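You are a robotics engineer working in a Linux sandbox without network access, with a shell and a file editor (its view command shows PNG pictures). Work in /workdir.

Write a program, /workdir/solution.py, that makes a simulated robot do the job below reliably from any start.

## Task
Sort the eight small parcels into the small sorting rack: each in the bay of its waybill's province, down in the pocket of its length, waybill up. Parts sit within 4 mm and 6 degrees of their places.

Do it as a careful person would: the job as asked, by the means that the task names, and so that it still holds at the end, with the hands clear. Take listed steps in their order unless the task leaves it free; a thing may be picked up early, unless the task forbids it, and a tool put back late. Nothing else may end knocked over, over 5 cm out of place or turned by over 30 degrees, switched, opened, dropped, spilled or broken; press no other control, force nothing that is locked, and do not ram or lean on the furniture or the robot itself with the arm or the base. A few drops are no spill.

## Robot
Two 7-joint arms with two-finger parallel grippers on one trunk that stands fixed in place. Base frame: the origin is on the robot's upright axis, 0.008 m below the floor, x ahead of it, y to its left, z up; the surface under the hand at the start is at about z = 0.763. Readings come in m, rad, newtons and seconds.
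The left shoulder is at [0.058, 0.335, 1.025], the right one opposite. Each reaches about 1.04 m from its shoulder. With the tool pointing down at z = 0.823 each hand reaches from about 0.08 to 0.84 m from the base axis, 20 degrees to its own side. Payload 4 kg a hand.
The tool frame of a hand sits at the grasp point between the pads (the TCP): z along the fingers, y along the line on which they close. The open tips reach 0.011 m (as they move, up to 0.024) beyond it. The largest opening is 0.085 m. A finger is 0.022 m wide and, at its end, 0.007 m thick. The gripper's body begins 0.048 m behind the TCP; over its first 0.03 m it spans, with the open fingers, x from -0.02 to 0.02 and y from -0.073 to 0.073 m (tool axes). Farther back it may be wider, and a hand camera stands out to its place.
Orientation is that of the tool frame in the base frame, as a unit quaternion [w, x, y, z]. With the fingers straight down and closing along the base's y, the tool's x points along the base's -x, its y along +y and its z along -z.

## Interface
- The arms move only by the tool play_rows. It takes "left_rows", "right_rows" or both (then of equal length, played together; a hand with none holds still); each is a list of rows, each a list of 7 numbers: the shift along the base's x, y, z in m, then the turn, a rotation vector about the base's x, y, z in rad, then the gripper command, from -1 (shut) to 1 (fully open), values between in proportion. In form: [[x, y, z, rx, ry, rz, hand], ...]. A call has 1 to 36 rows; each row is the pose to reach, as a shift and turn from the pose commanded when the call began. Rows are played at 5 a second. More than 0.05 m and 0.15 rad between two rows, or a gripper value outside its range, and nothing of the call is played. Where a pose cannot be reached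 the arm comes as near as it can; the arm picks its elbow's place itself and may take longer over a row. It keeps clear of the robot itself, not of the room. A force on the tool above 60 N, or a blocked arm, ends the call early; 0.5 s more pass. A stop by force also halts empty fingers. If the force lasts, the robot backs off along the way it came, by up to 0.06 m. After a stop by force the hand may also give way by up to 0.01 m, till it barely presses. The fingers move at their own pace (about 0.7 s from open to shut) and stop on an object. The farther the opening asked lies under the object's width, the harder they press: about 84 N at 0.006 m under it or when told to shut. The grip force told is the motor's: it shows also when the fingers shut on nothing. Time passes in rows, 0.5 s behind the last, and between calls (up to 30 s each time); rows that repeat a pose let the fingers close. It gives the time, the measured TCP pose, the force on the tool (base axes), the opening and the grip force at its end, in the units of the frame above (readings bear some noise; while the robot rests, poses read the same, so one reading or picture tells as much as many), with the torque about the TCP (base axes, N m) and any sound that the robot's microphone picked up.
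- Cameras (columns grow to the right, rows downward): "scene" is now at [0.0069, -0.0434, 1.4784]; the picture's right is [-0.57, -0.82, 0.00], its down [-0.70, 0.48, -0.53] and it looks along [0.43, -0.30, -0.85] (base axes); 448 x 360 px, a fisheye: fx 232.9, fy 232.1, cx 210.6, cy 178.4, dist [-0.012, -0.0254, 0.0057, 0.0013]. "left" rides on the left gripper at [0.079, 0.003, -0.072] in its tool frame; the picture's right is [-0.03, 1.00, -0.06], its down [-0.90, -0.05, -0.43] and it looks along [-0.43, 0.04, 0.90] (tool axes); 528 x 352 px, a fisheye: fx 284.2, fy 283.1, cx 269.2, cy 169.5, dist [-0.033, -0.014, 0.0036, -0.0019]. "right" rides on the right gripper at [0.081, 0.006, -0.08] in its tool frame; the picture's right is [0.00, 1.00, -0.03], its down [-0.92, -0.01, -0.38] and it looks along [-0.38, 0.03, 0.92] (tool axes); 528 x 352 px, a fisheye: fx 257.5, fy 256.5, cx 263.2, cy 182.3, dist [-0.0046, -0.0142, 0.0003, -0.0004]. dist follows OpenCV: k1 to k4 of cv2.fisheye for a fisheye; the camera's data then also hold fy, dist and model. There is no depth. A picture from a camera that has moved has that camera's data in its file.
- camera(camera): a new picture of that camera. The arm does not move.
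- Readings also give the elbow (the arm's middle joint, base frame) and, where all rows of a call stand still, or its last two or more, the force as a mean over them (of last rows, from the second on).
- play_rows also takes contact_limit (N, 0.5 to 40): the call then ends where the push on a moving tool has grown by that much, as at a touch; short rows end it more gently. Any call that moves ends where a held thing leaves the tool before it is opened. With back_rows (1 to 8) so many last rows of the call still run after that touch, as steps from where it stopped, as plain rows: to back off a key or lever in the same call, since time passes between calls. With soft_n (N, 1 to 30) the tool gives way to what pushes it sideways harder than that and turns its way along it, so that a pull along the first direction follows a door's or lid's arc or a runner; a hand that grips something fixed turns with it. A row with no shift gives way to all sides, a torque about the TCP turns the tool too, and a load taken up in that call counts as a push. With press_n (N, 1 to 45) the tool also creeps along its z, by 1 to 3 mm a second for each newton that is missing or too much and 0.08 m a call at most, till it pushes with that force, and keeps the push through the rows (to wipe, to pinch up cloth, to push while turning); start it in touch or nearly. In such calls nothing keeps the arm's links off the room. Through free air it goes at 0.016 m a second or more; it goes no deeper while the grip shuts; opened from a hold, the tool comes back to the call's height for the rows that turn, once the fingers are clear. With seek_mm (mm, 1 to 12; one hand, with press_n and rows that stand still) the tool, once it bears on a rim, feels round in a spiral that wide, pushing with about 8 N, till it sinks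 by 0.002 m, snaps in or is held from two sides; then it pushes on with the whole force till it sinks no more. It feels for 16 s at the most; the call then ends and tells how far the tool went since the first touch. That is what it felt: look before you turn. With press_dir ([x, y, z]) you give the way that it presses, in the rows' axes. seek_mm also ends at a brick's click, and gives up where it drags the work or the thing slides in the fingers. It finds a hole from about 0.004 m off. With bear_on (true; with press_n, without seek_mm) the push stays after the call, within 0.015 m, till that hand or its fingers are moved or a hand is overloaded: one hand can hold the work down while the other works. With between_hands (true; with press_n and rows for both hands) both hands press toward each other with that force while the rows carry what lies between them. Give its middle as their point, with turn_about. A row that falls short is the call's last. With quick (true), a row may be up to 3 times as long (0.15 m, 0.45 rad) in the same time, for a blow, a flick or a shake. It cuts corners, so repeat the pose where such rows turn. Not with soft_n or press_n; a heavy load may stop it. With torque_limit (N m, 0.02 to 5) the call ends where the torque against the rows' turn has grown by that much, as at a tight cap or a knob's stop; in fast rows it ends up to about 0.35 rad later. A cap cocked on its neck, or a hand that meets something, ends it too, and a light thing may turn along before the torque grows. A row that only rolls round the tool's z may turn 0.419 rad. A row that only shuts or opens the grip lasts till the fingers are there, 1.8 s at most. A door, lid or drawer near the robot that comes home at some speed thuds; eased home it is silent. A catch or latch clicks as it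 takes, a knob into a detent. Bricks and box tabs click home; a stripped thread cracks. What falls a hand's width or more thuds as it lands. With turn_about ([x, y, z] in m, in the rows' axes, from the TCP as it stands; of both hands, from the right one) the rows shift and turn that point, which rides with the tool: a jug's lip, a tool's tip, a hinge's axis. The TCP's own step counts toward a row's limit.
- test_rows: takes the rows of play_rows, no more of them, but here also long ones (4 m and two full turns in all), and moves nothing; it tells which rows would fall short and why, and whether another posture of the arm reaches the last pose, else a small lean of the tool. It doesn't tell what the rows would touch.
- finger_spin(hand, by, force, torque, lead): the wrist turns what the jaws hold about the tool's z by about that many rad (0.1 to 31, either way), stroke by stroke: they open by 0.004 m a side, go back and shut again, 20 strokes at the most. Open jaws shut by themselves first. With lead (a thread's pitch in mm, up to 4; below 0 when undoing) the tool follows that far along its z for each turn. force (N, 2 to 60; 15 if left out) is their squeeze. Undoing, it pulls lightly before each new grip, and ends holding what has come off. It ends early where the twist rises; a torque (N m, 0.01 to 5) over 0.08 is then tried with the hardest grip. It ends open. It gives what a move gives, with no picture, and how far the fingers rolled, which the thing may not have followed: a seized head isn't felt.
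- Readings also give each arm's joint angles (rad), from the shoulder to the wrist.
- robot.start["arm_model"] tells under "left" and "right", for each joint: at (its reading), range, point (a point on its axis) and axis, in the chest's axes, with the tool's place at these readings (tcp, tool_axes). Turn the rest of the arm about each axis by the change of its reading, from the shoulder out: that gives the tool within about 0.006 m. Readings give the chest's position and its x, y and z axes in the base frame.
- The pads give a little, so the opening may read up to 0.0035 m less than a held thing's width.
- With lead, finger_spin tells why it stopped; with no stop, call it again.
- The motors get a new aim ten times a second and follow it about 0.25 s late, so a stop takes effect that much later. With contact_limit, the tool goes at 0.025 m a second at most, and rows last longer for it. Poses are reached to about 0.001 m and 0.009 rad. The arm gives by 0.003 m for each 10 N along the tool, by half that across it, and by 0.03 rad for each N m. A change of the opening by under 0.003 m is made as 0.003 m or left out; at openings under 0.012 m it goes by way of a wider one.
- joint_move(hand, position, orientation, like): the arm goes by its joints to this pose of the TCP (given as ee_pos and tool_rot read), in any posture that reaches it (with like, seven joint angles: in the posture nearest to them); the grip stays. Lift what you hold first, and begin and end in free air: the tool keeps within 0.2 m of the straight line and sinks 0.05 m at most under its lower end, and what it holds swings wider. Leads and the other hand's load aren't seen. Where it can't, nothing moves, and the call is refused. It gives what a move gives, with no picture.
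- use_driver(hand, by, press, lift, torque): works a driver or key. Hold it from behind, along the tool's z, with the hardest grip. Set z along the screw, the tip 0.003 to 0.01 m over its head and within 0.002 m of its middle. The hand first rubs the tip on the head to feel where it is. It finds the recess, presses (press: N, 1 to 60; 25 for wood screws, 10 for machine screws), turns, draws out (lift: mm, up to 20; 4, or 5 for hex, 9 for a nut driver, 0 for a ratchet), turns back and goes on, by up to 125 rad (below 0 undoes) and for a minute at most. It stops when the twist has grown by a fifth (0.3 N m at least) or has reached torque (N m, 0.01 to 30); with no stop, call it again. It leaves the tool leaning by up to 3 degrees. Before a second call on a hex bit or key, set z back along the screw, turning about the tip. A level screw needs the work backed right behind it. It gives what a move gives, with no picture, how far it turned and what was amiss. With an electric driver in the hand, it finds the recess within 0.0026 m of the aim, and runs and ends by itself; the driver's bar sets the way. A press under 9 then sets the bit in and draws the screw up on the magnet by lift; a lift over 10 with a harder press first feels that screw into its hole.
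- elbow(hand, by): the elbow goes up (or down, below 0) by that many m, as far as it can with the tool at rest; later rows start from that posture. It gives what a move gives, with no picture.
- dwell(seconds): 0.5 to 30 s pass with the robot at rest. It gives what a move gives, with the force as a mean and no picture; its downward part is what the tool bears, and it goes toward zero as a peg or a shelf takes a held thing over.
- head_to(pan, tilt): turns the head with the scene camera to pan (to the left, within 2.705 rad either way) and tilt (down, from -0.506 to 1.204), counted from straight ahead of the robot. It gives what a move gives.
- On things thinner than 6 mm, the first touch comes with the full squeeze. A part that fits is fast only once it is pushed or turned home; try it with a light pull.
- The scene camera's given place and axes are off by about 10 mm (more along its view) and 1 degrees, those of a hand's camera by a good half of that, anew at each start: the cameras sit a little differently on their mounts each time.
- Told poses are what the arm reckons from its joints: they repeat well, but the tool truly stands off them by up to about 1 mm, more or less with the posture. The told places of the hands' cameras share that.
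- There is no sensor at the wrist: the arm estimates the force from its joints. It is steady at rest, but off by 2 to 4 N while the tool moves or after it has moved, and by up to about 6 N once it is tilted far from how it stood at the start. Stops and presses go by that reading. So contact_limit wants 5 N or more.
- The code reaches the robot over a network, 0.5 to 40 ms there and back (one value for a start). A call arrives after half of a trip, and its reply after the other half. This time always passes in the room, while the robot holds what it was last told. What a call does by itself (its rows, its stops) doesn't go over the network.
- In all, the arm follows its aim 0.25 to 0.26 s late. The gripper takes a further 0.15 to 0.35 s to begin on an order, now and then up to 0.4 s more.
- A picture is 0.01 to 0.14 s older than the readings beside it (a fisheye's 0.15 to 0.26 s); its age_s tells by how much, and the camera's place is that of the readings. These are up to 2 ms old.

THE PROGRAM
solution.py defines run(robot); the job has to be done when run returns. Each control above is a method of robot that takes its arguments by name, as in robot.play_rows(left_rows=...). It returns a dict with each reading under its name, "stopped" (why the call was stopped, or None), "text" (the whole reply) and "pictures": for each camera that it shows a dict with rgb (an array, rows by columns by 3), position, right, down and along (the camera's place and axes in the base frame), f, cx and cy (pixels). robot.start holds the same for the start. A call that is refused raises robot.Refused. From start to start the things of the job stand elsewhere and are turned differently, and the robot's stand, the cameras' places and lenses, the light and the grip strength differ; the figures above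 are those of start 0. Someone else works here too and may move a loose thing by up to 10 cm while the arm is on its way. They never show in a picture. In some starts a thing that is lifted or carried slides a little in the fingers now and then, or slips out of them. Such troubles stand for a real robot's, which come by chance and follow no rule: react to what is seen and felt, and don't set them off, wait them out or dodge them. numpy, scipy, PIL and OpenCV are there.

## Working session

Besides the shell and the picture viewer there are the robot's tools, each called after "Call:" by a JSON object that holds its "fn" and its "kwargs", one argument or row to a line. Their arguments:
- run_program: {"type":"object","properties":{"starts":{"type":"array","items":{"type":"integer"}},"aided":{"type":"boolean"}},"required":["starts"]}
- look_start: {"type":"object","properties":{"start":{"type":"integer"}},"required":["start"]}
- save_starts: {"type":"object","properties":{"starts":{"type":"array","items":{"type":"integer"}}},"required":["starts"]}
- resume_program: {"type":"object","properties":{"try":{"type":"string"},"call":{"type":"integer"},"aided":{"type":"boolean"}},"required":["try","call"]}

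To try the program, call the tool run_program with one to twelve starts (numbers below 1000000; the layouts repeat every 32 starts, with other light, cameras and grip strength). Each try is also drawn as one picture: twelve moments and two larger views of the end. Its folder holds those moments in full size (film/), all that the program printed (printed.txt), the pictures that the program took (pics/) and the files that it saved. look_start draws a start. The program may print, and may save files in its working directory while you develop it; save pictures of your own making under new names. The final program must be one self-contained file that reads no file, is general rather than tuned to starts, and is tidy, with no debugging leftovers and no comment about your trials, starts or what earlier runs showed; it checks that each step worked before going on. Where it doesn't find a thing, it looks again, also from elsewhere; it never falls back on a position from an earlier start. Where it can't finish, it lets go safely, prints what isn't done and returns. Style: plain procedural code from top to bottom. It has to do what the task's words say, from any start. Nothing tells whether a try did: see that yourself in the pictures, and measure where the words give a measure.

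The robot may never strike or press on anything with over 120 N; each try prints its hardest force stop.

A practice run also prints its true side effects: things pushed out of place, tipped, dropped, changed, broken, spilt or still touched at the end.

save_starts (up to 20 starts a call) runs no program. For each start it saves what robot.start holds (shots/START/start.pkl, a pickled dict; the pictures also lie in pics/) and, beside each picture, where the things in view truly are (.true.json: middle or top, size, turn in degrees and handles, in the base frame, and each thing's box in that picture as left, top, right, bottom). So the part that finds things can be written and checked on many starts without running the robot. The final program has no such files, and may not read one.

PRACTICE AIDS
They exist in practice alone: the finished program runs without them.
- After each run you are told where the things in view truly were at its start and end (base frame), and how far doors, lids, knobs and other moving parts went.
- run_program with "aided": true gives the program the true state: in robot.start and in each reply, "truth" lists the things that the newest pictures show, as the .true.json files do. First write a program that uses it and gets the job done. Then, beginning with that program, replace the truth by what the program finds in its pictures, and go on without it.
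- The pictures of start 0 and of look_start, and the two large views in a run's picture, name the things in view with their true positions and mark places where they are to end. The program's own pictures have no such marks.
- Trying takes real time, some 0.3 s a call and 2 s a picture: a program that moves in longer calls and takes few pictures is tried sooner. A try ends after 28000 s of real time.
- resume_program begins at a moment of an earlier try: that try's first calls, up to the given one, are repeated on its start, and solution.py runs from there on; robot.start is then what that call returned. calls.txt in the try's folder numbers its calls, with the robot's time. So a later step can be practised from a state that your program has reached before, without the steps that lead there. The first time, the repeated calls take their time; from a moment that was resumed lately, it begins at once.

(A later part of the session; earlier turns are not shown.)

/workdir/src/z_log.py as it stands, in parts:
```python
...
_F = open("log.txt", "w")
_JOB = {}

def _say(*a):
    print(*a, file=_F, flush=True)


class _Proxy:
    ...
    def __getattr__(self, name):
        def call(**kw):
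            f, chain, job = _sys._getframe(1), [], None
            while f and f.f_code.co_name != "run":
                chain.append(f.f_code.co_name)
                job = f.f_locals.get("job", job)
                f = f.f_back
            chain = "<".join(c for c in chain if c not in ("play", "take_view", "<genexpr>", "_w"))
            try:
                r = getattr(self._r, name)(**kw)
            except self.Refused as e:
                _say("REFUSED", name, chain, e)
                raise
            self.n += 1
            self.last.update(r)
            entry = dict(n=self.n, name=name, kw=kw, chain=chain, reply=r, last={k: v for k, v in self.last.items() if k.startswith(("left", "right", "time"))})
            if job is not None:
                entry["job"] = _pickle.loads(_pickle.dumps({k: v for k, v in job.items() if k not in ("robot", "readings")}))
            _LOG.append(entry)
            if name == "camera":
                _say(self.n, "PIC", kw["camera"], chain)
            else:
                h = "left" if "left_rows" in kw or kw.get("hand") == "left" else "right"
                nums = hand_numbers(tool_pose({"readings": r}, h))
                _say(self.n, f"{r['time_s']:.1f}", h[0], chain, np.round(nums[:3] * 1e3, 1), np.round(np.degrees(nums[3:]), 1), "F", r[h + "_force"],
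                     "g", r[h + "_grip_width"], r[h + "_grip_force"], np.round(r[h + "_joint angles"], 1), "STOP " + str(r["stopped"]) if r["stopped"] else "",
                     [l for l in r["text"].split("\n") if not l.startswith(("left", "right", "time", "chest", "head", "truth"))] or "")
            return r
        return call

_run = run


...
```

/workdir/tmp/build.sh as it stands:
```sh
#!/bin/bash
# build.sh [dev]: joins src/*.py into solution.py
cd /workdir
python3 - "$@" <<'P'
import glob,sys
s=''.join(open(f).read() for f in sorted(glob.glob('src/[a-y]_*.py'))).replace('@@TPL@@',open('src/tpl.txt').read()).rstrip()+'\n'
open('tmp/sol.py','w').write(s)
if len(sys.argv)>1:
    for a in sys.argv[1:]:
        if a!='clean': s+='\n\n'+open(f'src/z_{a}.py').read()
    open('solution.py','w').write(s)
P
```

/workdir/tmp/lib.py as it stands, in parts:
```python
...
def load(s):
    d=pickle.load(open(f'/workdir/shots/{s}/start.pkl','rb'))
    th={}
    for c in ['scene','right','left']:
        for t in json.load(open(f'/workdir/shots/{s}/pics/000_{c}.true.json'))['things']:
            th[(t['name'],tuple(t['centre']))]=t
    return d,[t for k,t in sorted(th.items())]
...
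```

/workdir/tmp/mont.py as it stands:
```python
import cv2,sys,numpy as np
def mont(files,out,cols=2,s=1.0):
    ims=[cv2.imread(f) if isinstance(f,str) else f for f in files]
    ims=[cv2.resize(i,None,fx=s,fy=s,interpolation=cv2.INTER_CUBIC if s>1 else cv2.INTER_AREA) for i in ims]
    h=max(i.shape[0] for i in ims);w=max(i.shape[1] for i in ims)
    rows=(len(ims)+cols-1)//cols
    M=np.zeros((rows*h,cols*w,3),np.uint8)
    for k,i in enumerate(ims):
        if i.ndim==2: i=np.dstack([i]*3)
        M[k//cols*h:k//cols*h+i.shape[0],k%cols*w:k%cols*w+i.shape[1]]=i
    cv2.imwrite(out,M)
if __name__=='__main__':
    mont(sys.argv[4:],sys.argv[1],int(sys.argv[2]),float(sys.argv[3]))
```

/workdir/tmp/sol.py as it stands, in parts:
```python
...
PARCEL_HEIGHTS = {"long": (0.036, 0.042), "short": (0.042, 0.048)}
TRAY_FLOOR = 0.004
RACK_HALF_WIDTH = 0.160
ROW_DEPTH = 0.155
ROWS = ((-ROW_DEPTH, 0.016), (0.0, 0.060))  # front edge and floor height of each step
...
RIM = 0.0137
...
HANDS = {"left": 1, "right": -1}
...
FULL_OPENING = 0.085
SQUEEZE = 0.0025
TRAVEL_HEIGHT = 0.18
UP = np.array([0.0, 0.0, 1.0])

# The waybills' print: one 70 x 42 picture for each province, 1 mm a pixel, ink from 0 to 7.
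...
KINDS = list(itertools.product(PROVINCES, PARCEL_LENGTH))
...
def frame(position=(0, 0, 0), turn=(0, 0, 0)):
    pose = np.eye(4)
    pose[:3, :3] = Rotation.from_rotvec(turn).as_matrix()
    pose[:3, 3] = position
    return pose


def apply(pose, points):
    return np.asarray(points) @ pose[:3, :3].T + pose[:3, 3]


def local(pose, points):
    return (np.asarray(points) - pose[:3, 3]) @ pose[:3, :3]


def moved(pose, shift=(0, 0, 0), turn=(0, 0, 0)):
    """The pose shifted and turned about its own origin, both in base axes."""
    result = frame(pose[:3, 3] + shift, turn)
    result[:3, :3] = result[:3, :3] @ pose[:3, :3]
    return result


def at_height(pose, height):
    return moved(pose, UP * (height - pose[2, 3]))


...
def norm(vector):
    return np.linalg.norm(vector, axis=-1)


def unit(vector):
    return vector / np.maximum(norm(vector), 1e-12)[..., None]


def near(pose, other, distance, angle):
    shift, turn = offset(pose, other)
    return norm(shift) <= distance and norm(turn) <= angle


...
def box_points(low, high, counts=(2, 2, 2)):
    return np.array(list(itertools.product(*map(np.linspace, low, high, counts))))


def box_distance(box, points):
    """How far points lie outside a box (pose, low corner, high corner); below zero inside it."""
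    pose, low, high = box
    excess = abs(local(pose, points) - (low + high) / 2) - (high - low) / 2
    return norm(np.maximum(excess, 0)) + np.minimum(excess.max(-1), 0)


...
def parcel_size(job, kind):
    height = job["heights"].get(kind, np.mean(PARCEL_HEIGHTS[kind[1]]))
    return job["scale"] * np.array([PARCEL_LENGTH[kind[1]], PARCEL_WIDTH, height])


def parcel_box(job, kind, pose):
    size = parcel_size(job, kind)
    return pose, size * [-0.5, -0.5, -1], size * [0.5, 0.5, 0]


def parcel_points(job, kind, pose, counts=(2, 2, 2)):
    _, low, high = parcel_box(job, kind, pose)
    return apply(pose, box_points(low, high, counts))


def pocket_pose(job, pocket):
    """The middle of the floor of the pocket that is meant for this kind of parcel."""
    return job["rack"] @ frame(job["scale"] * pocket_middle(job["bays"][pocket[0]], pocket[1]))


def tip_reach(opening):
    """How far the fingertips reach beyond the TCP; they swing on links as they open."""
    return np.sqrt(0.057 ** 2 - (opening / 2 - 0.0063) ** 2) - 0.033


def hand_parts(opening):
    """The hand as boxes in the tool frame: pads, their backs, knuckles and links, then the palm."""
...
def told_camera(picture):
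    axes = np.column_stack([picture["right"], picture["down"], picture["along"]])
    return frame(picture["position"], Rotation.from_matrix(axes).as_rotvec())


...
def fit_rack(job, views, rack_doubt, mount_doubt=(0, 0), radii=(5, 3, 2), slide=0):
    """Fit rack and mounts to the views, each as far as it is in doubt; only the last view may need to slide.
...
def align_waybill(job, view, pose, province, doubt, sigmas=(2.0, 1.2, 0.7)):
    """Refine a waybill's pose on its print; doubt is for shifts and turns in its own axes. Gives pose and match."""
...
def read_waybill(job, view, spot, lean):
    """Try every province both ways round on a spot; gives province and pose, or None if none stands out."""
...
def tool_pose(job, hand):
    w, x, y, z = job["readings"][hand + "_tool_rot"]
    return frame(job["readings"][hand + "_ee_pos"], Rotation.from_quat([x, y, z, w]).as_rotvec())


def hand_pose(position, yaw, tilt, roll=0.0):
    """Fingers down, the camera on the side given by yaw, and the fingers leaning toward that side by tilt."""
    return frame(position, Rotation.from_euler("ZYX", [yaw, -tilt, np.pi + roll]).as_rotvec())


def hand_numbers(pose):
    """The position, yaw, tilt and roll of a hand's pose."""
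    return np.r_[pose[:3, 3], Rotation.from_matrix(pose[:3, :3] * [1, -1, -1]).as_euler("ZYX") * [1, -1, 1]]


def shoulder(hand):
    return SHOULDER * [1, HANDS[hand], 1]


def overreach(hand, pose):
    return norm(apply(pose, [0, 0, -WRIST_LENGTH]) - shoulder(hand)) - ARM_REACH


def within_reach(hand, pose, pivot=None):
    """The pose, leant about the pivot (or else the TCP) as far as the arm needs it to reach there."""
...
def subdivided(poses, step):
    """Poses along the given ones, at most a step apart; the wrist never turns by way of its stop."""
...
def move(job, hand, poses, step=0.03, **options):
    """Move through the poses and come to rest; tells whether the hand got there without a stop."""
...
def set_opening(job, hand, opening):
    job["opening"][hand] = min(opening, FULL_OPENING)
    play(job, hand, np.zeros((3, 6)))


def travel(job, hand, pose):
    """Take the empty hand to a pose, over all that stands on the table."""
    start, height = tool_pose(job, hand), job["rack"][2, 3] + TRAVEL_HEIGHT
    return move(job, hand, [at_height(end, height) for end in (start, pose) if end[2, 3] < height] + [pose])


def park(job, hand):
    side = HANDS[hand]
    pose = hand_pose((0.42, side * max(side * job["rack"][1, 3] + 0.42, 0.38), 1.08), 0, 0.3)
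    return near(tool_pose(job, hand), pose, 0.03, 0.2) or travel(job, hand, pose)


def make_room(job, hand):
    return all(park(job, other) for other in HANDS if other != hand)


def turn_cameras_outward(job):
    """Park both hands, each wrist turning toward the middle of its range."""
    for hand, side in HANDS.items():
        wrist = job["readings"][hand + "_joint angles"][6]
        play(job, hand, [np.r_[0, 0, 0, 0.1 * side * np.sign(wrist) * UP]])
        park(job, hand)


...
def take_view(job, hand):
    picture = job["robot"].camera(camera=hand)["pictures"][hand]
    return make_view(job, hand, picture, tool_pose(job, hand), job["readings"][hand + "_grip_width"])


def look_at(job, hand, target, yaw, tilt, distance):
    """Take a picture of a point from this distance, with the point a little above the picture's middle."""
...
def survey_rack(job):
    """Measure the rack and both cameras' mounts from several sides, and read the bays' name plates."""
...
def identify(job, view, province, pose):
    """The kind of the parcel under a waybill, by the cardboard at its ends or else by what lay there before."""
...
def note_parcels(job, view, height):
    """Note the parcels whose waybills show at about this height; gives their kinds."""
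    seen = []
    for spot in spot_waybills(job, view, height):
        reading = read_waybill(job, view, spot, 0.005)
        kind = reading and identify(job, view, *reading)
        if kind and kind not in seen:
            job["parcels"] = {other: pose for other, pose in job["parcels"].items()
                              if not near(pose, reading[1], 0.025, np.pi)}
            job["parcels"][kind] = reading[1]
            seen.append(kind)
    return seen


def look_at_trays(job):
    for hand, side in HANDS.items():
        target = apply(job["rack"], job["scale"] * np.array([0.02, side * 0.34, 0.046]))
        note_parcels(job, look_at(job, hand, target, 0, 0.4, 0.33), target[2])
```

```bash
cd /workdir && cut -c1-260 runs/007_start1/log.txt | grep -v PIC; cd tmp; python3 -c "
import pickle
from mont import mont
L=[e for e in pickle.load(open('../runs/007_start1/log.pkl','rb')) if e['name']=='camera']
print(len(L))
mont([list(e['reply']['pictures'].values())[0]['rgb'][...,::-1].copy() for e in (L[-11],L[-10],L[-8],L[-7],L[-5],L[-1])],'a.png',2,1.0)
"
```

```text
1 1.2 l turn_cameras_outward [ 475.7  332.9 1077.6] [174.4  -0.2   0.1] F [-0.1, -1.3, -0.2] g 0.0853 0.2 [ 0.7  0.4  1.1  1.5 -0.3  1.5 -2.7]  
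2 7.1 l move<travel<park<turn_cameras_outward [ 437.9  392.9 1079.5] [55.  11.6  0.1] F [1.1, -1.3, 1.7] g 0.0853 0.0 [ 0.6  0.1  0.7  1.7  0.1  1.2 -0.9]  
3 10.4 l move<travel<park<turn_cameras_outward [ 419.8  419.9 1079.7] [-0.1 17.6  0.1] F [1.1, -0.1, -1.0] g 0.0853 0.0 [ 0.6 -0.1  0.8  1.9  0.   1.1  0.2]  
4 11.1 r turn_cameras_outward [ 439.2 -137.  1070.6] [174.3  -0.    0.1] F [-1.3, 0.7, 0.9] g 0.0853 0.1 [ 0.   0.3 -0.7  1.4  0.2  1.4  2.4]  
5 16.8 r move<travel<park<turn_cameras_outward [ 425.7 -330.6 1076.7] [54.9 11.8  0.1] F [-0.3, 1.1, -0.6] g 0.0853 0.1 [-0.3  0.1 -0.2  1.7 -0.2  1.3  1.2]  
6 20.1 r move<travel<park<turn_cameras_outward [ 420.6 -419.3 1080.8] [ 0.2 17.4 -0.3] F [-0.9, 0.7, 0.8] g 0.0853 0.1 [-0.4 -0.1 -0.1  1.8 -0.1  1.1  0.4]  
7 23.6 r move<travel<look_at<find_rack<survey_rack [ 557.2  -64.6 1112.5] [ 0.  22.6 -0.1] F [-1.1, 0.6, 1.7] g 0.0853 0.0 [ 0.3  0.4 -0.5  1.3  0.5  1.2 -0.8]  
9 26.5 l move<travel<park<make_room<look_at<survey_rack [ 419.6  471.5 1079.6] [ 0.  17.1 -0.1] F [1.3, 0.3, 0.1] g 0.0853 0.1 [ 0.5 -0.1  1.   1.8 -0.1  1.1  0.5]  
10 28.8 r move<travel<look_at<survey_rack [507.5  37.  965.9] [-0.1 40.1  0.1] F [-0.4, 0.3, 0.7] g 0.0853 0.2 [ 0.8  0.5 -0.2  1.7  1.1  0.8 -1.7]  
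12 31.1 r move<travel<look_at<survey_rack [574.6  36.9 919.9] [-0.1 19.9  0.1] F [-0.4, 0.0, 1.8] g 0.0853 0.0 [ 0.5  0.7 -0.5  1.3  0.7  1.  -1.1]  
14 35.2 r move<travel<look_at<survey_rack [616.9  27.8 954.4] [-51.3  -2.8  -0.1] F [-1.2, 0.4, 0.7] g 0.0853 0.1 [ 0.5  1.  -0.4  0.6  0.3  1.6 -1.6]  
16 41.2 r move<travel<look_at<survey_rack [624.5 -28.8 952. ] [63.9 28.4  0. ] F [-0.3, 0.6, 0.8] g 0.0853 0.1 [-0.2  0.9 -1.   1.4  0.6  0.8  0.3]  
17 43.1 r move<travel<look_at<survey_rack [627.5 -40.8 950.9] [85.7 34.4  0.3] F [0.5, 0.8, 1.7] g 0.0853 0.0 [-0.3  1.1 -1.2  1.2  0.6  1.   0.8]  
19 47.8 r move<travel<look_at<survey_rack [612.2  64.4 974.5] [149.1  -0.2  -1.3] F [-1.0, -0.4, 0.7] g 0.0853 0.1 [ 0.5  1.1 -1.   0.4  0.9  1.8  1.8]  
21 54.1 r move<travel<park<make_room<look_at<survey_rack [ 460.6 -285.6 1058.2] [31.7 13.3 -0.2] F [-1.0, 1.3, 0.9] g 0.0853 0.0 [-0.9  0.2 -1.2  1.7  0.2  1.1  0.3]  
22 56.5 r move<travel<park<make_room<look_at<survey_rack [ 419.7 -379.5 1079.8] [ 0.  17.1 -0.2] F [-0.5, 2.1, 1.4] g 0.0853 0.1 [-1.3 -0.1 -1.   1.8 -0.2  1.1  0.4]  
23 60.4 l move<travel<look_at<survey_rack [486.2  48.1 970.4] [-0.3 39.8  0.1] F [3.5, 1.1, -1.3] g 0.0853 0.0 [ 1.1  0.3  0.3  2.   0.9  0.5 -1.6]  
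25 63.1 l move<travel<look_at<survey_rack [559.3  47.5 925.2] [ 0.4 20.2 -0.1] F [2.9, -1.2, -0.5] g 0.0853 0.1 [ 0.6  0.6 -0.1  1.6  0.4  0.8 -0.9]  
27 67.4 l move<travel<look_at<survey_rack [622.1  50.6 966.9] [51.4 -2.7 -0.1] F [0.5, -0.6, 0.8] g 0.0853 0.0 [ 0.4  0.9 -0.   0.8 -0.   1.5 -1.3]  
29 74.0 l move<travel<look_at<survey_rack [613.5 137.4 956.9] [-64.2  28.2   0.4] F [1.2, -1.0, 0.6] g 0.0853 0.1 [-0.3  0.7 -0.8  1.5  0.1  0.8  0.8]  
30 75.9 l move<travel<look_at<survey_rack [610.8 155.2 952.9] [-85.6  34.7  -0.4] F [-0.3, -1.1, 1.5] g 0.0853 0.0 [-0.5  0.9 -1.   1.4  0.1  1.   1.2]  
32 80.7 l move<travel<look_at<survey_rack [619.1  49.1 987. ] [-149.    -0.6    0.2] F [0.7, -0.7, 0.5] g 0.0853 0.1 [ 0.2  0.9 -0.8  0.8  0.6  1.6  1.9]  
34 87.4 l move<travel<look_at<survey_rack [ 576.9   83.7 1007.8] [-39.9  17.4  -0.2] F [1.7, -0.9, -0.4] g 0.0853 0.1 [ 0.   0.5 -0.6  1.4  0.3  1.   0.1]  
36 91.2 l move<travel<look_at<look_at_trays [ 479.4  364.3 1035.4] [-0.3 23.   0.2] F [2.8, -0.9, -0.1] g 0.0853 0.1 [-0.5  0.  -0.4  1.9 -0.   0.8  0.1]  
38 94.3 l move<travel<park<make_room<look_at<look_at_trays [ 420.3  469.2 1079.6] [ 0.1 17.1 -0.1] F [2.0, -0.1, -0.4] g 0.0853 0.0 [-0.7 -0.  -0.2  1.8 -0.2  1.1  0.5]  
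39 97.2 r move<travel<look_at<look_at_trays [ 658.6 -275.5 1029.1] [-0.2 22.8  0.3] F [0.2, 0.3, 1.3] g 0.0853 0.1 [-0.4  0.6 -0.9  1.4  0.6  1.  -0.6]  
41 100.9 r move<travel [ 610.1 -223.2  871.4] [20.3 17.7  0.1] F [-0.4, -0.2, 2.8] g 0.0853 0.1 [-0.3  0.7 -0.8  1.7  0.8  0.7 -0.5]  
43 102.7 r move [ 610.3 -222.8  838.9] [21.6 17.6 -1. ] F [-0.3, 0.5, 1.3] g 0.0853 0.0 [-0.3  0.8 -0.8  1.7  0.9  0.6 -0.5]  
45 104.6 r move [ 610.1 -222.3  838.9] [21.7 17.7 -1.5] F [-1.9, 0.4, -0.3] g 0.0853 0.2 [-0.3  0.8 -0.8  1.7  0.9  0.6 -0.5]  
47 106.8 r set_opening [ 610.1 -222.4  838.9] [21.7 17.7 -1.5] F [-1.9, 0.4, -0.3] g 0.0805 0.1 [-0.3  0.8 -0.8  1.7  0.9  0.6 -0.5]  
48 108.2 r set_opening [ 610.1 -222.4  838.9] [21.7 17.7 -1.5] F [-1.9, 0.4, -0.3] g 0.07 0.1 [-0.3  0.8 -0.8  1.7  0.9  0.6 -0.5]  
49 109.8 r set_opening [ 610.1 -222.4  838.9] [21.7 17.7 -1.5] F [-1.9, 0.4, -0.3] g 0.06 0.0 [-0.3  0.8 -0.8  1.7  0.9  0.6 -0.5]  
50 111.3 r set_opening [ 610.1 -222.4  838.9] [21.7 17.7 -1.5] F [-1.9, 0.4, -0.3] g 0.05 0.0 [-0.3  0.8 -0.8  1.7  0.9  0.6 -0.5]  
51 112.8 r set_opening [ 610.1 -222.3  838.9] [21.7 17.7 -1.5] F [-1.9, 0.4, -0.3] g 0.0452 0.0 [-0.3  0.8 -0.8  1.7  0.9  0.6 -0.5]  
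52 114.3 r set_opening [ 610.1 -222.4  838.9] [21.7 17.7 -1.5] F [-1.8, 0.4, -0.2] g 0.052 0.1 [-0.3  0.8 -0.8  1.7  0.9  0.6 -0.5]  
53 115.6 r set_opening [ 610.1 -222.4  838.9] [21.7 17.7 -1.5] F [-1.8, 0.4, -0.2] g 0.0612 0.0 [-0.3  0.8 -0.8  1.7  0.9  0.6 -0.5]  
54 117.9 r move [ 610.1 -221.4  803.1] [21.7 17.6 -1.5] F [0.1, 0.4, 2.6] g 0.0612 0.0 [-0.2  0.8 -0.7  1.8  0.9  0.5 -0.6]  
55 119.4 r set_opening [ 610.1 -221.4  803.2] [21.7 17.7 -1.5] F [0.2, 0.3, 2.8] g 0.0495 2.6 [-0.2  0.8 -0.7  1.8  0.9  0.5 -0.6]  
57 120.3 r move [ 610.2 -222.2  832.6] [21.7 18.  -1.4] F [-0.2, 0.1, 0.4] g 0.0493 1.5 [-0.3  0.8 -0.7  1.7  0.9  0.6 -0.5] STOP stopped in row 3 (right hand): the held thing left the tool; the commanded pose is now the measured one ['stopped in row 3 (right 
59 122.4 r move [ 609.8 -220.8  804.1] [21.7 18.2 -1.3] F [0.3, 1.3, 4.0] g 0.0493 2.5 [-0.2  0.8 -0.7  1.8  0.9  0.5 -0.6]  
60 123.9 r set_opening [ 610.4 -221.9  803.4] [21.7 17.5 -1.4] F [0.4, 0.3, 2.7] g 0.0612 0.1 [-0.2  0.8 -0.7  1.7  0.9  0.5 -0.6]  
61 125.2 r set_opening [ 610.4 -221.9  803.4] [21.7 17.6 -1.3] F [0.5, 0.2, 3.0] g 0.0493 3.3 [-0.2  0.8 -0.7  1.7  0.9  0.5 -0.6]  
63 126.5 r move [ 610.1 -221.8  833.3] [21.7 17.5 -1.4] F [-0.6, 1.0, 1.1] g 0.0493 3.7 [-0.3  0.8 -0.7  1.7  0.9  0.6 -0.5]  
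65 128.6 r move [ 610.3 -221.5  803.3] [21.7 17.6 -1.3] F [-0.4, 0.0, 2.4] g 0.0493 3.7 [-0.2  0.8 -0.7  1.8  0.9  0.5 -0.6]  
66 130.1 r set_opening [ 610.3 -221.5  803.3] [21.7 17.6 -1.3] F [-0.6, 0.3, 2.4] g 0.0612 0.0 [-0.2  0.8 -0.7  1.8  0.9  0.5 -0.6]  
67 132.1 r set_opening [ 610.3 -221.5  803.4] [21.7 17.6 -1.3] F [-0.5, 0.3, 2.4] g 0.0493 8.3 [-0.2  0.8 -0.7  1.8  0.9  0.5 -0.6]  
69 133.5 r move [ 610.3 -221.5  832.7] [21.7 17.6 -1.3] F [-0.5, 1.1, 0.4] g 0.0493 8.3 [-0.3  0.8 -0.7  1.7  0.9  0.6 -0.5]  
71 135.6 r move [ 609.9 -221.3  804.2] [21.7 17.6 -1.3] F [-1.1, 2.0, 0.5] g 0.0493 8.0 [-0.2  0.8 -0.7  1.8  0.9  0.5 -0.6]  
72 137.1 r set_opening [ 609.9 -221.3  804.3] [21.7 17.6 -1.3] F [-1.1, 2.1, 1.8] g 0.062 0.0 [-0.2  0.8 -0.7  1.8  0.9  0.5 -0.6]  
73 139.0 r set_opening [ 609.8 -221.3  804.3] [21.7 17.6 -1.3] F [-1.0, 2.2, 1.6] g 0.0493 12.3 [-0.2  0.8 -0.7  1.8  0.9  0.5 -0.6]  
75 140.3 r move [ 610.2 -221.2  833.9] [21.7 17.7 -1.4] F [-1.5, 0.5, -0.2] g 0.0493 12.3 [-0.3  0.8 -0.7  1.7  0.9  0.6 -0.5]  
77 142.4 r move [ 609.2 -221.7  804.3] [21.8 17.6 -1.4] F [1.0, 1.8, -0.4] g 0.0493 12.2 [-0.2  0.8 -0.7  1.8  0.9  0.5 -0.6]  
78 143.7 r set_opening [ 609.6 -221.6  804.4] [21.8 17.8 -1.4] F [0.3, 0.4, 1.8] g 0.0615 0.1 [-0.2  0.8 -0.7  1.8  0.9  0.5 -0.6]  
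79 147.9 r move<travel<park [ 420.4 -379.9 1079.6] [ 0.1 17.1 -0.1] F [-0.8, 0.8, 2.0] g 0.0615 0.1 [-1.5 -0.2 -1.1  1.8 -0.3  1.1  0.5]  
real time 155.63578987121582
25
```

View /workdir/tmp/a.png

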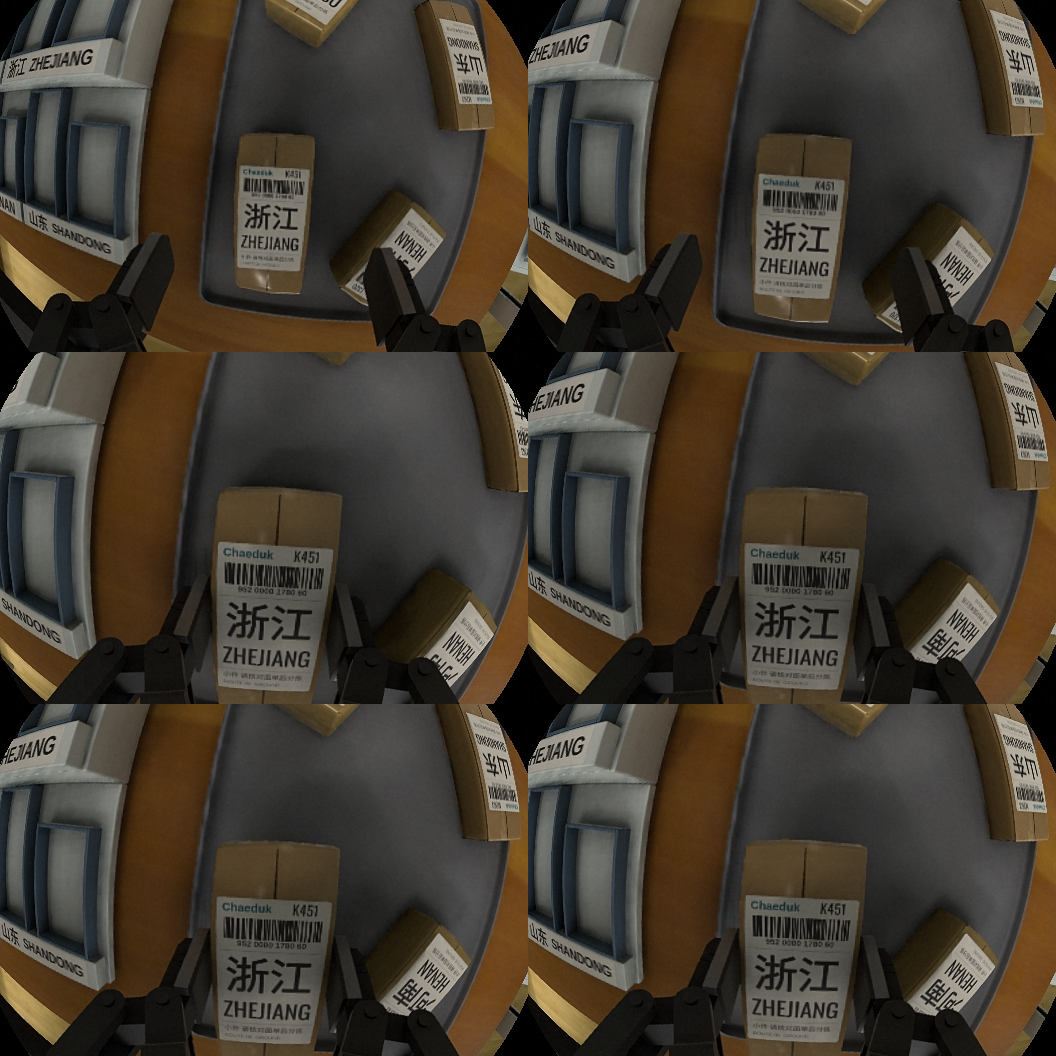

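```bash
cd /workdir && cat > solution.py <<'E'
import time
def run(robot):
    def g(o):
        r=robot.play_rows(right_rows=[[0,0,0,0,0,0,2*o/.085-1]]*3); return r['right_grip_width'],r['right_grip_force']
    t=time.time()
    for sq in (4,4.5,5,5.5,6,8):
        print(sq,g(0.0493-sq/1000),g(0.061),round(time.time()-t,1))
E
```

```text
(no output)
```

Call:
{"fn": "resume_program", "kwargs": {
  "try": "007_start1",
  "call": 54,
  "aided": true
}}

```text
start 1: the program ran to its end; ended at 137 s after 12 calls; force stops 0; side effects: none; picture: runs/008_start1/film.png
truly, at the start (base frame, m): long small parcel middle [0.61, -0.223, 0.781], turned -70.0 degrees; short small parcel middle [0.617, -0.314, 0.784], turned 77.0 degrees; short small parcel middle [0.775, -0.192, 0.782], turned -103.0 degrees; long small parcel middle [0.78, -0.315, 0.779], turned 121.0 degrees; short small parcel middle [0.675, 0.378, 0.785], turned 34.0 degrees; long small parcel middle [0.649, 0.482, 0.78], turned 118.0 degrees; long small parcel middle [0.531, 0.376, 0.782], turned -77.0 degrees; short small parcel middle [0.492, 0.49, 0.783], turned -111.0 degrees; green post tray middle [0.587, 0.439, 0.766], turned 92.0 degrees; small sorting rack middle [0.621, 0.049, 0.793], turned -76.0 degrees; grey post tray middle [0.697, -0.268, 0.766], turned 104.0 degrees
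truly, at the end (base frame, m): long small parcel middle [0.61, -0.222, 0.781], turned -69.0 degrees; short small parcel middle [0.617, -0.314, 0.784], turned 77.0 degrees; short small parcel middle [0.775, -0.192, 0.782], turned -103.0 degrees; long small parcel middle [0.78, -0.315, 0.779], turned 121.0 degrees; short small parcel middle [0.675, 0.378, 0.785], turned 34.0 degrees; long small parcel middle [0.649, 0.482, 0.78], turned 118.0 degrees; long small parcel middle [0.531, 0.376, 0.782], turned -77.0 degrees; short small parcel middle [0.492, 0.49, 0.783], turned -111.0 degrees; grey post tray middle [0.697, -0.268, 0.766], turned 104.0 degrees; small sorting rack middle [0.621, 0.049, 0.793], turned -76.0 degrees; green post tray middle [0.587, 0.439, 0.766], turned 92.0 degrees; parcel middle [1.0, -0.201, 0.818], turned -85.0 degrees
4 (0.0493, 11.9) (0.0607, 0.1) 3.1
4.5 (0.0493, 13.2) (0.0615, 0.0) 5.8
5 (0.0493, 12.3) (0.0615, 0.1) 9.9
5.5 (0.0493, 15.8) (0.0615, 0.1) 12.9
6 (0.0493, 19.7) (0.0612, 0.1) 16.6
8 (0.0493, 20.1) (0.0612, 0.2) 20.5
```

```bash
cd /workdir && cat > src/e_plan.py <<'E'

# ---------------------------------------------------------------- planning

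def seat_pose(job, kind, pocket):
    """A parcel's pose when it is down in a pocket."""
    return pocket_pose(job, pocket) @ frame(UP * parcel_size(job, kind)[2])


def is_seated(job, kind, pose, pocket):
    error = np.linalg.inv(seat_pose(job, kind, pocket)) @ pose
    return (abs(error[:3, 3]) < [0.0045, 0.0045, 0.005]).all() and abs(error[0, 0]) > 0.996 and error[2, 2] > 0.997


def unsorted(job):
    return [kind for kind in KINDS if kind not in job["parcels"] or not is_seated(job, kind, job["parcels"][kind], kind)]


def obstacles(job, but=None):
    """Boxes for the table, the rack's two steps up to their rims, and the parcels that lie anywhere."""
    boxes = [(job["rack"], np.array([-2, -2, -1]), np.array([2, 2, job["scale"] * RIM]))]
    for front, floor in ROWS:
        corners = [front, -RACK_HALF_WIDTH, -1], [front + ROW_DEPTH, RACK_HALF_WIDTH, floor + RIM]
        boxes.append((job["rack"], *job["scale"] * np.array(corners)))
    return boxes + [parcel_box(job, kind, pose) for kind, pose in job["parcels"].items() if kind != but]


def hand_points(opening):
    return np.vstack([box_points(low, high, (3, 2, 3)) for low, high in hand_parts(opening) + WRIST_PARTS])


def clearance(boxes, points):
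    return min([box_distance(box, points).min() for box in boxes], default=1.0)


def grip_pose(job, kind, along, tilt, depth):
    """The tool's pose in a parcel's frame, with the pads' lowest corners this deep under the waybill."""
    lowest = tip_reach(parcel_size(job, kind)[1]) * np.cos(tilt) + 0.011 * abs(np.sin(tilt))
    return hand_pose((along, 0, lowest - depth), 0, tilt)


def plan_transfer(job, kind, hands, pockets):
    """The best way for one of the hands to bring a parcel into one of the pockets, or None if none reaches."""
    length, width, height = parcel_size(job, kind)
    boxes, best = obstacles(job, kind), None
    deepest = min(height - job["scale"] * RIM - 0.004, 0.026)
    shapes = {gap: hand_points(width + 2 * gap) for gap in (0.003, RELEASE_GAP, 0.008)}
    for hand, pocket, turn, tilt, along, depth in itertools.product(
            hands, pockets, (0, np.pi), (0.0, 0.25, 0.45, 0.6, 0.75), (0, -0.22, 0.22), {deepest, min(deepest, 0.017)}):
        flip, grip = frame(turn=UP * turn), grip_pose(job, kind, along * length, tilt, depth)
        pick, place = job["parcels"][kind] @ flip @ grip, seat_pose(job, kind, pocket) @ grip
        outward = unit(pick[:2, 3] - shoulder(hand)[:2]) @ unit(pick[:2, 0])
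        stretch = max(overreach(hand, pick), 0)
        score = -1.5 * (tilt - 0.25) ** 2 - abs(along) + 0.2 * outward - 25 * stretch + 30 * depth
        if overreach(hand, place) > -0.004 or stretch > 0.04 or outward < -0.4 or best and score < best["score"]:
            continue
        room_there = min(clearance(boxes, apply(place, shapes[RELEASE_GAP])),
                         clearance(boxes[3:], parcel_points(job, kind, seat_pose(job, kind, pocket), (7, 3, 3))))
        for gap, shape in shapes.items():
            room = min(clearance(boxes, apply(pick, shape)), room_there)
            total = score + 400 * min(room - 0.0035, 0) + 60 * (gap - 0.008)
            if not best or total > best["score"]:
                best = {"score": total, "room": room, "kind": kind, "hand": hand, "pocket": pocket, "flip": flip,
                        "grip": grip, "opening": width + 2 * gap}
    return best


def plan_next(job, kinds):
    """Choose the parcel with most room; one that no arm can both reach and deliver goes by way of another pocket."""
    plans = []
    for kind in kinds:
        plan = plan_transfer(job, kind, HANDS, [kind])
        if not plan:
            pockets = [pocket for pocket in KINDS if pocket[1] == kind[1] and plan_transfer(
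                dict(job, parcels={kind: seat_pose(job, kind, pocket)}), kind, HANDS, [kind])]
            plan = plan_transfer(job, kind, HANDS, pockets)
        if plan:
            plan["score"] += 1.0 * (plan["pocket"] != kind) + 0.5 * (plan["hand"] == job["busy_hand"])
            plans.append(plan)
    return max(plans, key=lambda plan: plan["score"], default=None)


def carrying_path(job, hand, load, goal):
    """Poses that take the hand with its load (points in the tool frame) to above the goal, just clear of everything."""
    start, boxes = tool_pose(job, hand), obstacles(job)
    behind = max(local(job["rack"], start[:3, 3])[0] - 0.09, 0)
    poses = subdivided([start, moved(start, -behind * job["rack"][:3, 0]), goal], 0.02)
    body = np.vstack([load, hand_points(job["opening"][hand])])
    heights = []
    for pose in poses:
        points = apply(within_reach(hand, pose), body)
        rise = job["rack"][2, 3] + 0.055 * job["scale"] - points[:, 2].min()
        for box in boxes[1:]:
            top = apply(box[0], box_points(*box[1:]))[:, 2].max()
            over = box_distance(box, points * [1, 1, 0] + UP * (top - 0.015)) < 0.025
            rise = max(rise, top - points[over, 2].min(initial=9.0))
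        heights.append(pose[2, 3] + rise + 0.02)
    heights = np.minimum(np.maximum.accumulate(heights), np.maximum.accumulate(heights[::-1])[::-1])
    return [at_height(pose, height) for pose, height in zip(poses, heights)]

E
cat > src/f_work.py <<'E'

# ---------------------------------------------------------------- handling a parcel

def is_holding(job, hand):
    readings = job["readings"]
    return readings[hand + "_grip_force"] > 3 and readings[hand + "_grip_width"] > 0.025


def reach_for(job, plan):
    """Bring the open fingers down around the parcel, looking twice on the way; gives up if it has been moved."""
    hand, kind, grip = plan["hand"], plan["kind"], plan["flip"] @ plan["grip"]
    make_room(job, hand)
    job["opening"][hand] = plan["opening"]
    for rise in (0.07, 0.038):
        expected = job["parcels"][kind]
        above = moved(expected @ grip, UP * rise)
        if not (travel(job, hand, above) if rise > 0.05 else move(job, hand, [above])):
            return False
        if kind not in note_parcels(job, take_view(job, hand), expected[2, 3]):
            job["parcels"].pop(kind, None)
            return False
        if not near(job["parcels"][kind], expected, 0.012, 0.1) or kind not in unsorted(job):
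            return False
    height = (job["parcels"][kind][2, 3] - job["rack"][2, 3]) / job["scale"] - TRAY_FLOOR
    low, high = PARCEL_HEIGHTS[kind[1]]
    if low - 0.002 < height < high + 0.004:
        job["heights"].setdefault(kind, height)
    return move(job, hand, [moved(job["parcels"][kind] @ grip, UP * rise) for rise in (0.032, 0)], contact_limit=8)


def measure_held(job, view, kind, held):
    """Find the waybill between the fingers, also if it has slid; gives its pose in the tool frame, or None."""
    doubt = (0.01, 0.002, 0.01, 0.0005, 0.2, 0.005)
    for pitch, down, along in itertools.product((0, 0.25, -0.25), (0, 0.01), (0, 0.006, -0.006, 0.012, -0.012)):
        guess = view["tool"] @ held @ frame((along, 0, -down), (0, pitch, 0))
        pose, match = align_waybill(job, view, guess, kind[0], doubt)
        if match > 0.75:
            return np.linalg.inv(view["tool"]) @ pose
    return None


def grip_parcel(job, plan):
    """Close the fingers firmly, but not hard; gives the parcel's pose in the tool frame, or None."""
    hand, kind = plan["hand"], plan["kind"]
    width = parcel_size(job, kind)[1]
    for squeeze in (0.0025, 0.0058):
        set_opening(job, hand, width - squeeze)
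        if job["readings"][hand + "_grip_force"] > 16:
            break
    if not is_holding(job, hand) or abs(job["readings"][hand + "_grip_width"] - width) > 0.004:
        return None
    held = np.linalg.inv(tool_pose(job, hand)) @ job["parcels"][kind]
    between_pads = moved(held, [0, -held[1, 3], 0], np.cross(held[:3, 1], [0, np.sign(held[1, 1]), 0]))
    return measure_held(job, take_view(job, hand), kind, between_pads)


def look_at_load(job, plan, held):
    """Measure the parcel in the fingers and the rack around it in one picture; gives both, or None twice."""
    view = take_view(job, plan["hand"])
    held = measure_held(job, view, plan["kind"], held) if is_holding(job, plan["hand"]) else None
    if held is None:
        return None, None
    scene = dict(job, parcels={**job["parcels"], plan["kind"]: view["tool"] @ held})
    fitted, share, count = fit_rack(scene, [view], (0.0007, 0.0007, 0.0003, 0.002, 0))
    return held, fitted if share > 0.5 and count > 30 else scene


def put_in_pocket(job, plan, held):
    """Carry the parcel over its pocket and lower it in; tells whether it is seen to sit on the pocket's floor."""
    hand, kind, pocket = plan["hand"], plan["kind"], plan["pocket"]
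    goal = seat_pose(job, kind, pocket) @ plan["flip"] @ np.linalg.inv(held)
    if not move(job, hand, carrying_path(job, hand, parcel_points(job, kind, held, (7, 3, 2)), goal)):
        return False
    for _ in range(8):
        held, scene = look_at_load(job, plan, held)
        if held is None:
            return False
        tool = tool_pose(job, hand)
        if is_seated(scene, kind, tool @ held, pocket):
            return True
        goal = seat_pose(scene, kind, pocket) @ plan["flip"] @ np.linalg.inv(held)
        over_rim = moved(goal, UP * (job["scale"] * RIM + 0.007))
        if near(tool, over_rim, 0.003, 0.04):
            move(job, hand, [over_rim, moved(goal, -0.002 * UP)], contact_limit=7)
        else:
            height = max(tool[2, 3], over_rim[2, 3])
            move(job, hand, [at_height(tool, height), at_height(over_rim, height), over_rim], step=0.015)
    return False


def let_go(job, hand):
    """Open the fingers a little and draw them out upward."""
    set_opening(job, hand, job["readings"][hand + "_grip_width"] + 2 * RELEASE_GAP)
    move(job, hand, [moved(tool_pose(job, hand), 0.05 * UP)], step=0.015)


def transfer(job, plan):
    """Try to bring one parcel into its pocket, and note where it is afterward."""
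    hand, kind = plan["hand"], plan["kind"]
    if not reach_for(job, plan):
        return
    held = grip_parcel(job, plan)
    del job["parcels"][kind]
    if held is not None and not put_in_pocket(job, plan, held):
        print("LOST", kind, job["readings"]["stopped"], is_holding(job, hand))
        if is_holding(job, hand):
            move(job, hand, [at_height(tool_pose(job, hand), job["rack"][2, 3] + 0.03)], contact_limit=7)
        let_go(job, hand)
        job["opening"][hand] = FULL_OPENING
        target = at_height(tool_pose(job, hand), job["rack"][2, 3] + 0.06)[:3, 3]
        note_parcels(job, look_at(job, hand, target, 0, 0.4, 0.3), target[2])
        return
    height = tool_pose(job, hand)[2, 3]
    let_go(job, hand)
    note_parcels(job, take_view(job, hand), height)


# ---------------------------------------------------------------- the job

def run(robot):
    job = {"robot": robot, "readings": dict(robot.start), "opening": dict.fromkeys(HANDS, FULL_OPENING),
           "rack": frame((0.6, 0, 0.755)), "scale": 1.0, "mount_error": {hand: np.zeros(6) for hand in HANDS},
           "parcels": {}, "heights": {}, "busy_hand": None}
    job["mount"] = {hand: np.linalg.inv(tool_pose(job, hand)) @ told_camera(robot.start["pictures"][hand])
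                    for hand in HANDS}
    turn_cameras_outward(job)
    survey_rack(job)
    searches = 0
    for _ in range(30):
        plan = plan_next(job, [kind for kind in unsorted(job) if kind in job["parcels"]])
        if plan:
            transfer(job, plan)
        elif unsorted(job) and searches < 2:
            searches += 1
            look_at_trays(job)
    look_at(job, job["busy_hand"], apply(job["rack"], 0.08 * UP), 0, 0.4, 0.35)
    for hand in HANDS:
        park(job, hand)
    print("not sorted:", unsorted(job))
E
python3 - <<'E'
s=open('/workdir/src/a_base.py').read()
s=s.replace('SQUEEZE = 0.0025\n','RELEASE_GAP = 0.0045\n')
s=s.replace('''TRAVEL_HEIGHT = 0.18
''','''TRAVEL_HEIGHT = 0.18
WRIST_PARTS = [((-0.04, -0.04, -0.16), (0.04, 0.04, -0.08)), ((0.04, -0.02, -0.11), (0.1, 0.02, -0.06))]
''')
open('/workdir/src/a_base.py','w').write(s)
s=open('/workdir/src/c_move.py').read()
s=s.replace('''def make_room(job, hand):
''','''def make_room(job, hand):
    job["busy_hand"] = hand
''')
open('/workdir/src/c_move.py','w').write(s)
s=open('/workdir/src/d_survey.py').read()
s=s.replace('''        reading = read_waybill(job, view, spot, 0.005)
        kind = reading and identify(job, view, *reading)
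        if kind and kind not in seen:
            job["parcels"] = {other: pose for other, pose in job["parcels"].items()
                              if not near(pose, reading[1], 0.025, np.pi)}
            job["parcels"][kind] = reading[1]
            seen.append(kind)
''','''        reading = read_waybill(job, view, spot, 0.0003)
        kind = reading and identify(job, view, *reading)
        if not kind or kind in seen:
            continue
        seen.append(kind)
        pose, known = reading[1], job["parcels"].get(kind)
        if known is None or not near(pose, known, 0.012, 0.1) or norm((pose - view["tool"])[:2, 3]) < 0.04:
            job["parcels"] = {other: place for other, place in job["parcels"].items()
                              if not near(place, pose, 0.025, np.pi)}
            job["parcels"][kind] = pose
''')
open('/workdir/src/d_survey.py','w').write(s)
s=open('/workdir/src/z_log.py').read()
s=s.replace('''"STOP " + str(r["stopped"]) if r["stopped"] else "",
                     [l for l in r["text"].split("\\n") if not l.startswith(("left", "right", "time", "chest", "head", "truth"))] or "")''','''"STOP " + str(r["stopped"]) if r["stopped"] else "")''')
s=s.replace('_say(self.n, "PIC", kw["camera"], chain)','_say(self.n, "PIC", kw["camera"], chain, round(_time.time() - _T0), round(_time.process_time()))')
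s=s.replace('_JOB = {}','_T0 = _time.time()')
s=s.replace('''_run = run
''','''def _wrap(name, show):
    f = globals()[name]

    def _w(*a, **k):
        r = f(*a, **k)
        try:
            _say("   ", name, show(r, *a))
        except Exception as e:
            _say("   ", name, "show failed", repr(e))
        return r
    globals()[name] = _w


def _six(p):
    return None if p is None else np.r_[p[:3, 3] * 1e3, Rotation.from_matrix(p[:3, :3]).as_euler("ZYX", degrees=True)].round(1)


_wrap("plan_next", lambda r, *a: r and {k: (hand_numbers(v)[[0, 2, 4]].round(3) if k == "grip" else round(v[0, 0]) if k == "flip" else round(float(v), 4) if isinstance(v, float) else v) for k, v in r.items() if not isinstance(v, np.ndarray) or k in ("grip", "flip")})
_wrap("fit_rack", lambda r, job, *a: (round(r[1], 2), r[2], _six(np.linalg.inv(job["rack"]) @ r[0]["rack"])[:4]))
_wrap("measure_held", lambda r, *a: None if r is None else (hand_numbers(np.linalg.inv(r)) * [1e3, 1e3, 1e3, 57.3, 57.3, 57.3]).round(1))
_wrap("note_parcels", lambda r, job, *a: [k[0][:3] + k[1][0] for k in r])
_run = run
''')
open('/workdir/src/z_log.py','w').write(s)
E
tmp/build.sh log; cd tmp; cat > t4.py <<'E'
import time
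from sol import *
from lib import load
np.set_printoptions(suppress=True,linewidth=200,precision=2)
ID={('short',42):'JIANGSU',('short',44):'ZHEJIANG',('short',46):'HENAN',('short',48):'SHANDONG',('long',36):'SHANDONG',('long',38):'JIANGSU',('long',40):'ZHEJIANG',('long',42):'HENAN'}
def truth_job(s):
    d,th=load(s);rk=[t for t in th if 'rack' in t['name']][0];k=(rk['size'][0]+rk['size'][1])/.63
    job=dict(rack=frame([*rk['centre'][:2],rk['foot_top_z'][0]],UP*np.radians(rk['yaw']+90)),scale=k,parcels={},heights={},busy_hand='right',bays=dict(HENAN=0,SHANDONG=1,JIANGSU=2,ZHEJIANG=3),opening=dict(left=.05,right=.05))
    for t in th:
        if 'small parcel' in t['name']:
            key=(t['name'].split()[0],int(round(t['size'][2]/k*500))*2);kind=(ID[key],key[0])
            job['parcels'][kind]=frame([*t['centre'][:2],t['foot_top_z'][1]],UP*np.radians(t['yaw']+90));job['heights'][kind]=key[1]/1e3
    return job
if __name__=='__main__':
  for s in range(32):
    job=truth_job(s);t0=time.time();o=''
    for n in range(12):
        p=plan_next(job,[k for k in unsorted(job) if k in job['parcels']])
        if not p: break
        st=overreach(p['hand'],job['parcels'][p['kind']]@p['flip']@p['grip'])
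        g=hand_numbers(p['grip']);gap=(p['opening']-.052*job['scale'])*500
        o+=' %s%2d'%(p['hand'][0],g[4]*57.3)+('R' if p['pocket']!=p['kind'] else '')+('o' if abs(g[0])>.001 else '')+('g%.0f'%gap if gap<7 else '')+('r%.1f'%(p['room']*1e3) if p['room']<.003 else '')+('s%d'%(st*1e3) if st>0 else '')
        job['parcels'][p['kind']]=seat_pose(job,p['kind'],p['pocket']);job['busy_hand']=p['hand']
    print(s,o,len(job['parcels']),len(unsorted(job)),round(time.time()-t0,1))
E
python3 t4.py
```

```text
0  r14 r14 r14 r14 r25s1 r14 l25 l14 8 0 0.5
1  r14 r14 r14 r14 l14 l14 l14 l14 8 0 0.4
2  r14 r14 r14 r14 l14 l14 l14 l14 8 0 0.4
3  r14 r14 r14 r34 l14 l14 l25 l14 8 0 0.4
4  r14 r14 r14 r14 l14 l14 l14 l14 8 0 0.4
5  r14 r14 r14 r14 l14 l14 l14 l14 8 0 0.4
6  r14 r25 r14 r14 r14 l14 l14 l14 8 0 0.4
7  r14 r14 r14 r14 l14o l14 l25 l34 8 0 0.4
8  r14 r25 r14 r14 r14 l14 l14 l25 8 0 0.4
9  r14 r14 r14 r14 l14 l14 l14 l14 8 0 0.4
10  r14 r14 r14 r14 r14 l14 l14 l25 8 0 0.4
11  r14 r14 r14 r14 r14 l14 l14 l14 8 0 0.4
12  r14 r14 r14 r25 r25 l14 l14 l14 8 0 0.4
13  r14 r14 r14 r14 l14 l25 l14 l14 8 0 0.4
14  r14 r14 r25 r25 r14 r14 l14 l14 8 0 0.4
15  r14 r14 l14 l14 l14 l34 r14g3r2.7 r14 8 0 1.1
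16  r14 r14 r14 r14 l14 l14 l14 l14 8 0 0.7
17  r14 r 0 r14 r25 r14 l14 l25 l14 8 0 0.4
18  r14 r14 r14 r14 r34 r14 l14 l14 8 0 0.4
19  r14 r14 r14 r14 r14o r14 l14 l14 8 0 0.6
20  r14 r14 r14 l14 l14 l14 l14 l25 8 0 0.5
21  r14 r14 r14 r14 r25 l14 l14 l25 8 0 0.6
22  r14 r 0 l14 l14 l14 l25 l14 l14 8 0 0.5
23  r14 r14 r14 r14 l14 l14 l14 l25 8 0 0.5
24  r14 r25 r14 r14 r14 r14 l14 l14 8 0 0.5
25  r14 r25 r14 r14 l14 l14 l34 l14 8 0 0.4
26  r25 r25 l14 l14 l14 l25 l14 l34 8 0 0.5
27  r14 r14 r14 r14 l14 l14 l14 l14 8 0 0.6
28  r14 r14 r14 r14 l14 l14 l14g4r2.4 l25 8 0 0.8
29  r14 r14 r14 r14 l14 l25 l14 l14 8 0 0.4
30  r14 r14 r14 r14 l14 l14 l14 l42o 8 0 0.4
31  r14 r14 r14 r25 l14 l14 l14 l14 8 0 0.5
```

Call:
{"fn": "run_program", "kwargs": {
  "starts": [0,15],
  "aided": true
}}

```text
start 0: the program ran to its end; ended at 335 s after 183 calls; force stops 0; side effects: none; picture: runs/009_start0/film.png
truly, at the start (base frame, m): long small parcel middle [0.619, 0.13, 0.788], turned 93.0 degrees; short small parcel middle [0.578, -0.559, 0.792], turned -131.0 degrees; short small parcel middle [0.761, 0.123, 0.79], turned -140.0 degrees; long small parcel middle [0.604, -0.444, 0.786], turned 99.0 degrees; short small parcel middle [0.755, -0.476, 0.793], turned -169.0 degrees; long small parcel middle [0.731, -0.57, 0.787], turned 101.0 degrees; long small parcel middle [0.761, 0.222, 0.79], turned -102.0 degrees; short small parcel middle [0.618, 0.261, 0.791], turned -87.0 degrees; small sorting rack middle [0.662, -0.158, 0.803], turned -92.0 degrees; green post tray middle [0.693, 0.175, 0.77], turned -104.0 degrees; grey post tray middle [0.667, -0.514, 0.77], turned -97.0 degrees
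truly, at the end (base frame, m): long small parcel middle [0.758, -0.204, 0.847], turned 88.0 degrees; short small parcel middle [0.577, -0.111, 0.803], turned -92.0 degrees; short small parcel middle [0.744, -0.116, 0.848], turned -92.0 degrees; long small parcel middle [0.592, -0.2, 0.797], turned 88.0 degrees; short small parcel middle [0.573, -0.285, 0.804], turned -93.0 degrees; long small parcel middle [0.764, -0.031, 0.846], turned 88.0 degrees; long small parcel middle [0.596, -0.027, 0.8], turned -92.0 degrees; short small parcel middle [0.74, -0.29, 0.849], turned -92.0 degrees; grey post tray middle [0.667, -0.514, 0.77], turned -97.0 degrees
not sorted: []

start 15: the program ran to its end; ended at 423 s after 247 calls; force stops 0; side effects: none; picture: runs/009_start15/film.png
truly, at the start (base frame, m): long small parcel middle [0.538, -0.345, 0.784], turned -113.0 degrees; short small parcel middle [0.527, -0.416, 0.787], turned 66.0 degrees; short small parcel middle [0.72, -0.395, 0.785], turned -28.0 degrees; long small parcel middle [0.687, -0.482, 0.782], turned 71.0 degrees; short small parcel middle [0.568, 0.387, 0.788], turned 131.0 degrees; long small parcel middle [0.605, 0.305, 0.783], turned -76.0 degrees; long small parcel middle [0.722, 0.415, 0.785], turned 119.0 degrees; short small parcel middle [0.742, 0.318, 0.786], turned 99.0 degrees; small sorting rack middle [0.625, -0.078, 0.798], turned -102.0 degrees
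truly, at the end (base frame, m): long small parcel middle [0.71, -0.141, 0.842], turned -103.0 degrees; short small parcel middle [0.552, -0.018, 0.798], turned 77.0 degrees; short small parcel middle [0.711, -0.051, 0.843], turned -102.0 degrees; long small parcel middle [0.549, -0.107, 0.793], turned 78.0 degrees; short small parcel middle [0.517, -0.185, 0.799], turned 78.0 degrees; long small parcel middle [0.74, -0.007, 0.865], turned -103.0 degrees; long small parcel middle [0.582, 0.06, 0.796], turned 78.0 degrees; short small parcel middle [0.678, -0.219, 0.844], turned 78.0 degrees; grey post tray middle [0.613, -0.414, 0.766], turned -109.0 degrees; green post tray middle [0.67, 0.35, 0.766], turned -80.0 degrees
LOST ('JIANGSU', 'long') stopped in row 3 (left hand): the force on the tool changed by as much as was asked; the commanded pose now lies on the row's line, as far along as the tool got True
LOST ('HENAN', 'long') stopped in row 5 (left hand): the held thing left the tool; the commanded pose is now the measured one False
LOST ('HENAN', 'long') stopped in row 2 (left hand): the force on the tool changed by as much as was asked; the commanded pose now lies on the row's line, as far along as the tool got True
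LOST ('ZHEJIANG', 'short') stopped in row 16 (left hand): the held thing left the tool; the commanded pose is now the measured one False
not sorted: [('JIANGSU', 'long')]
```

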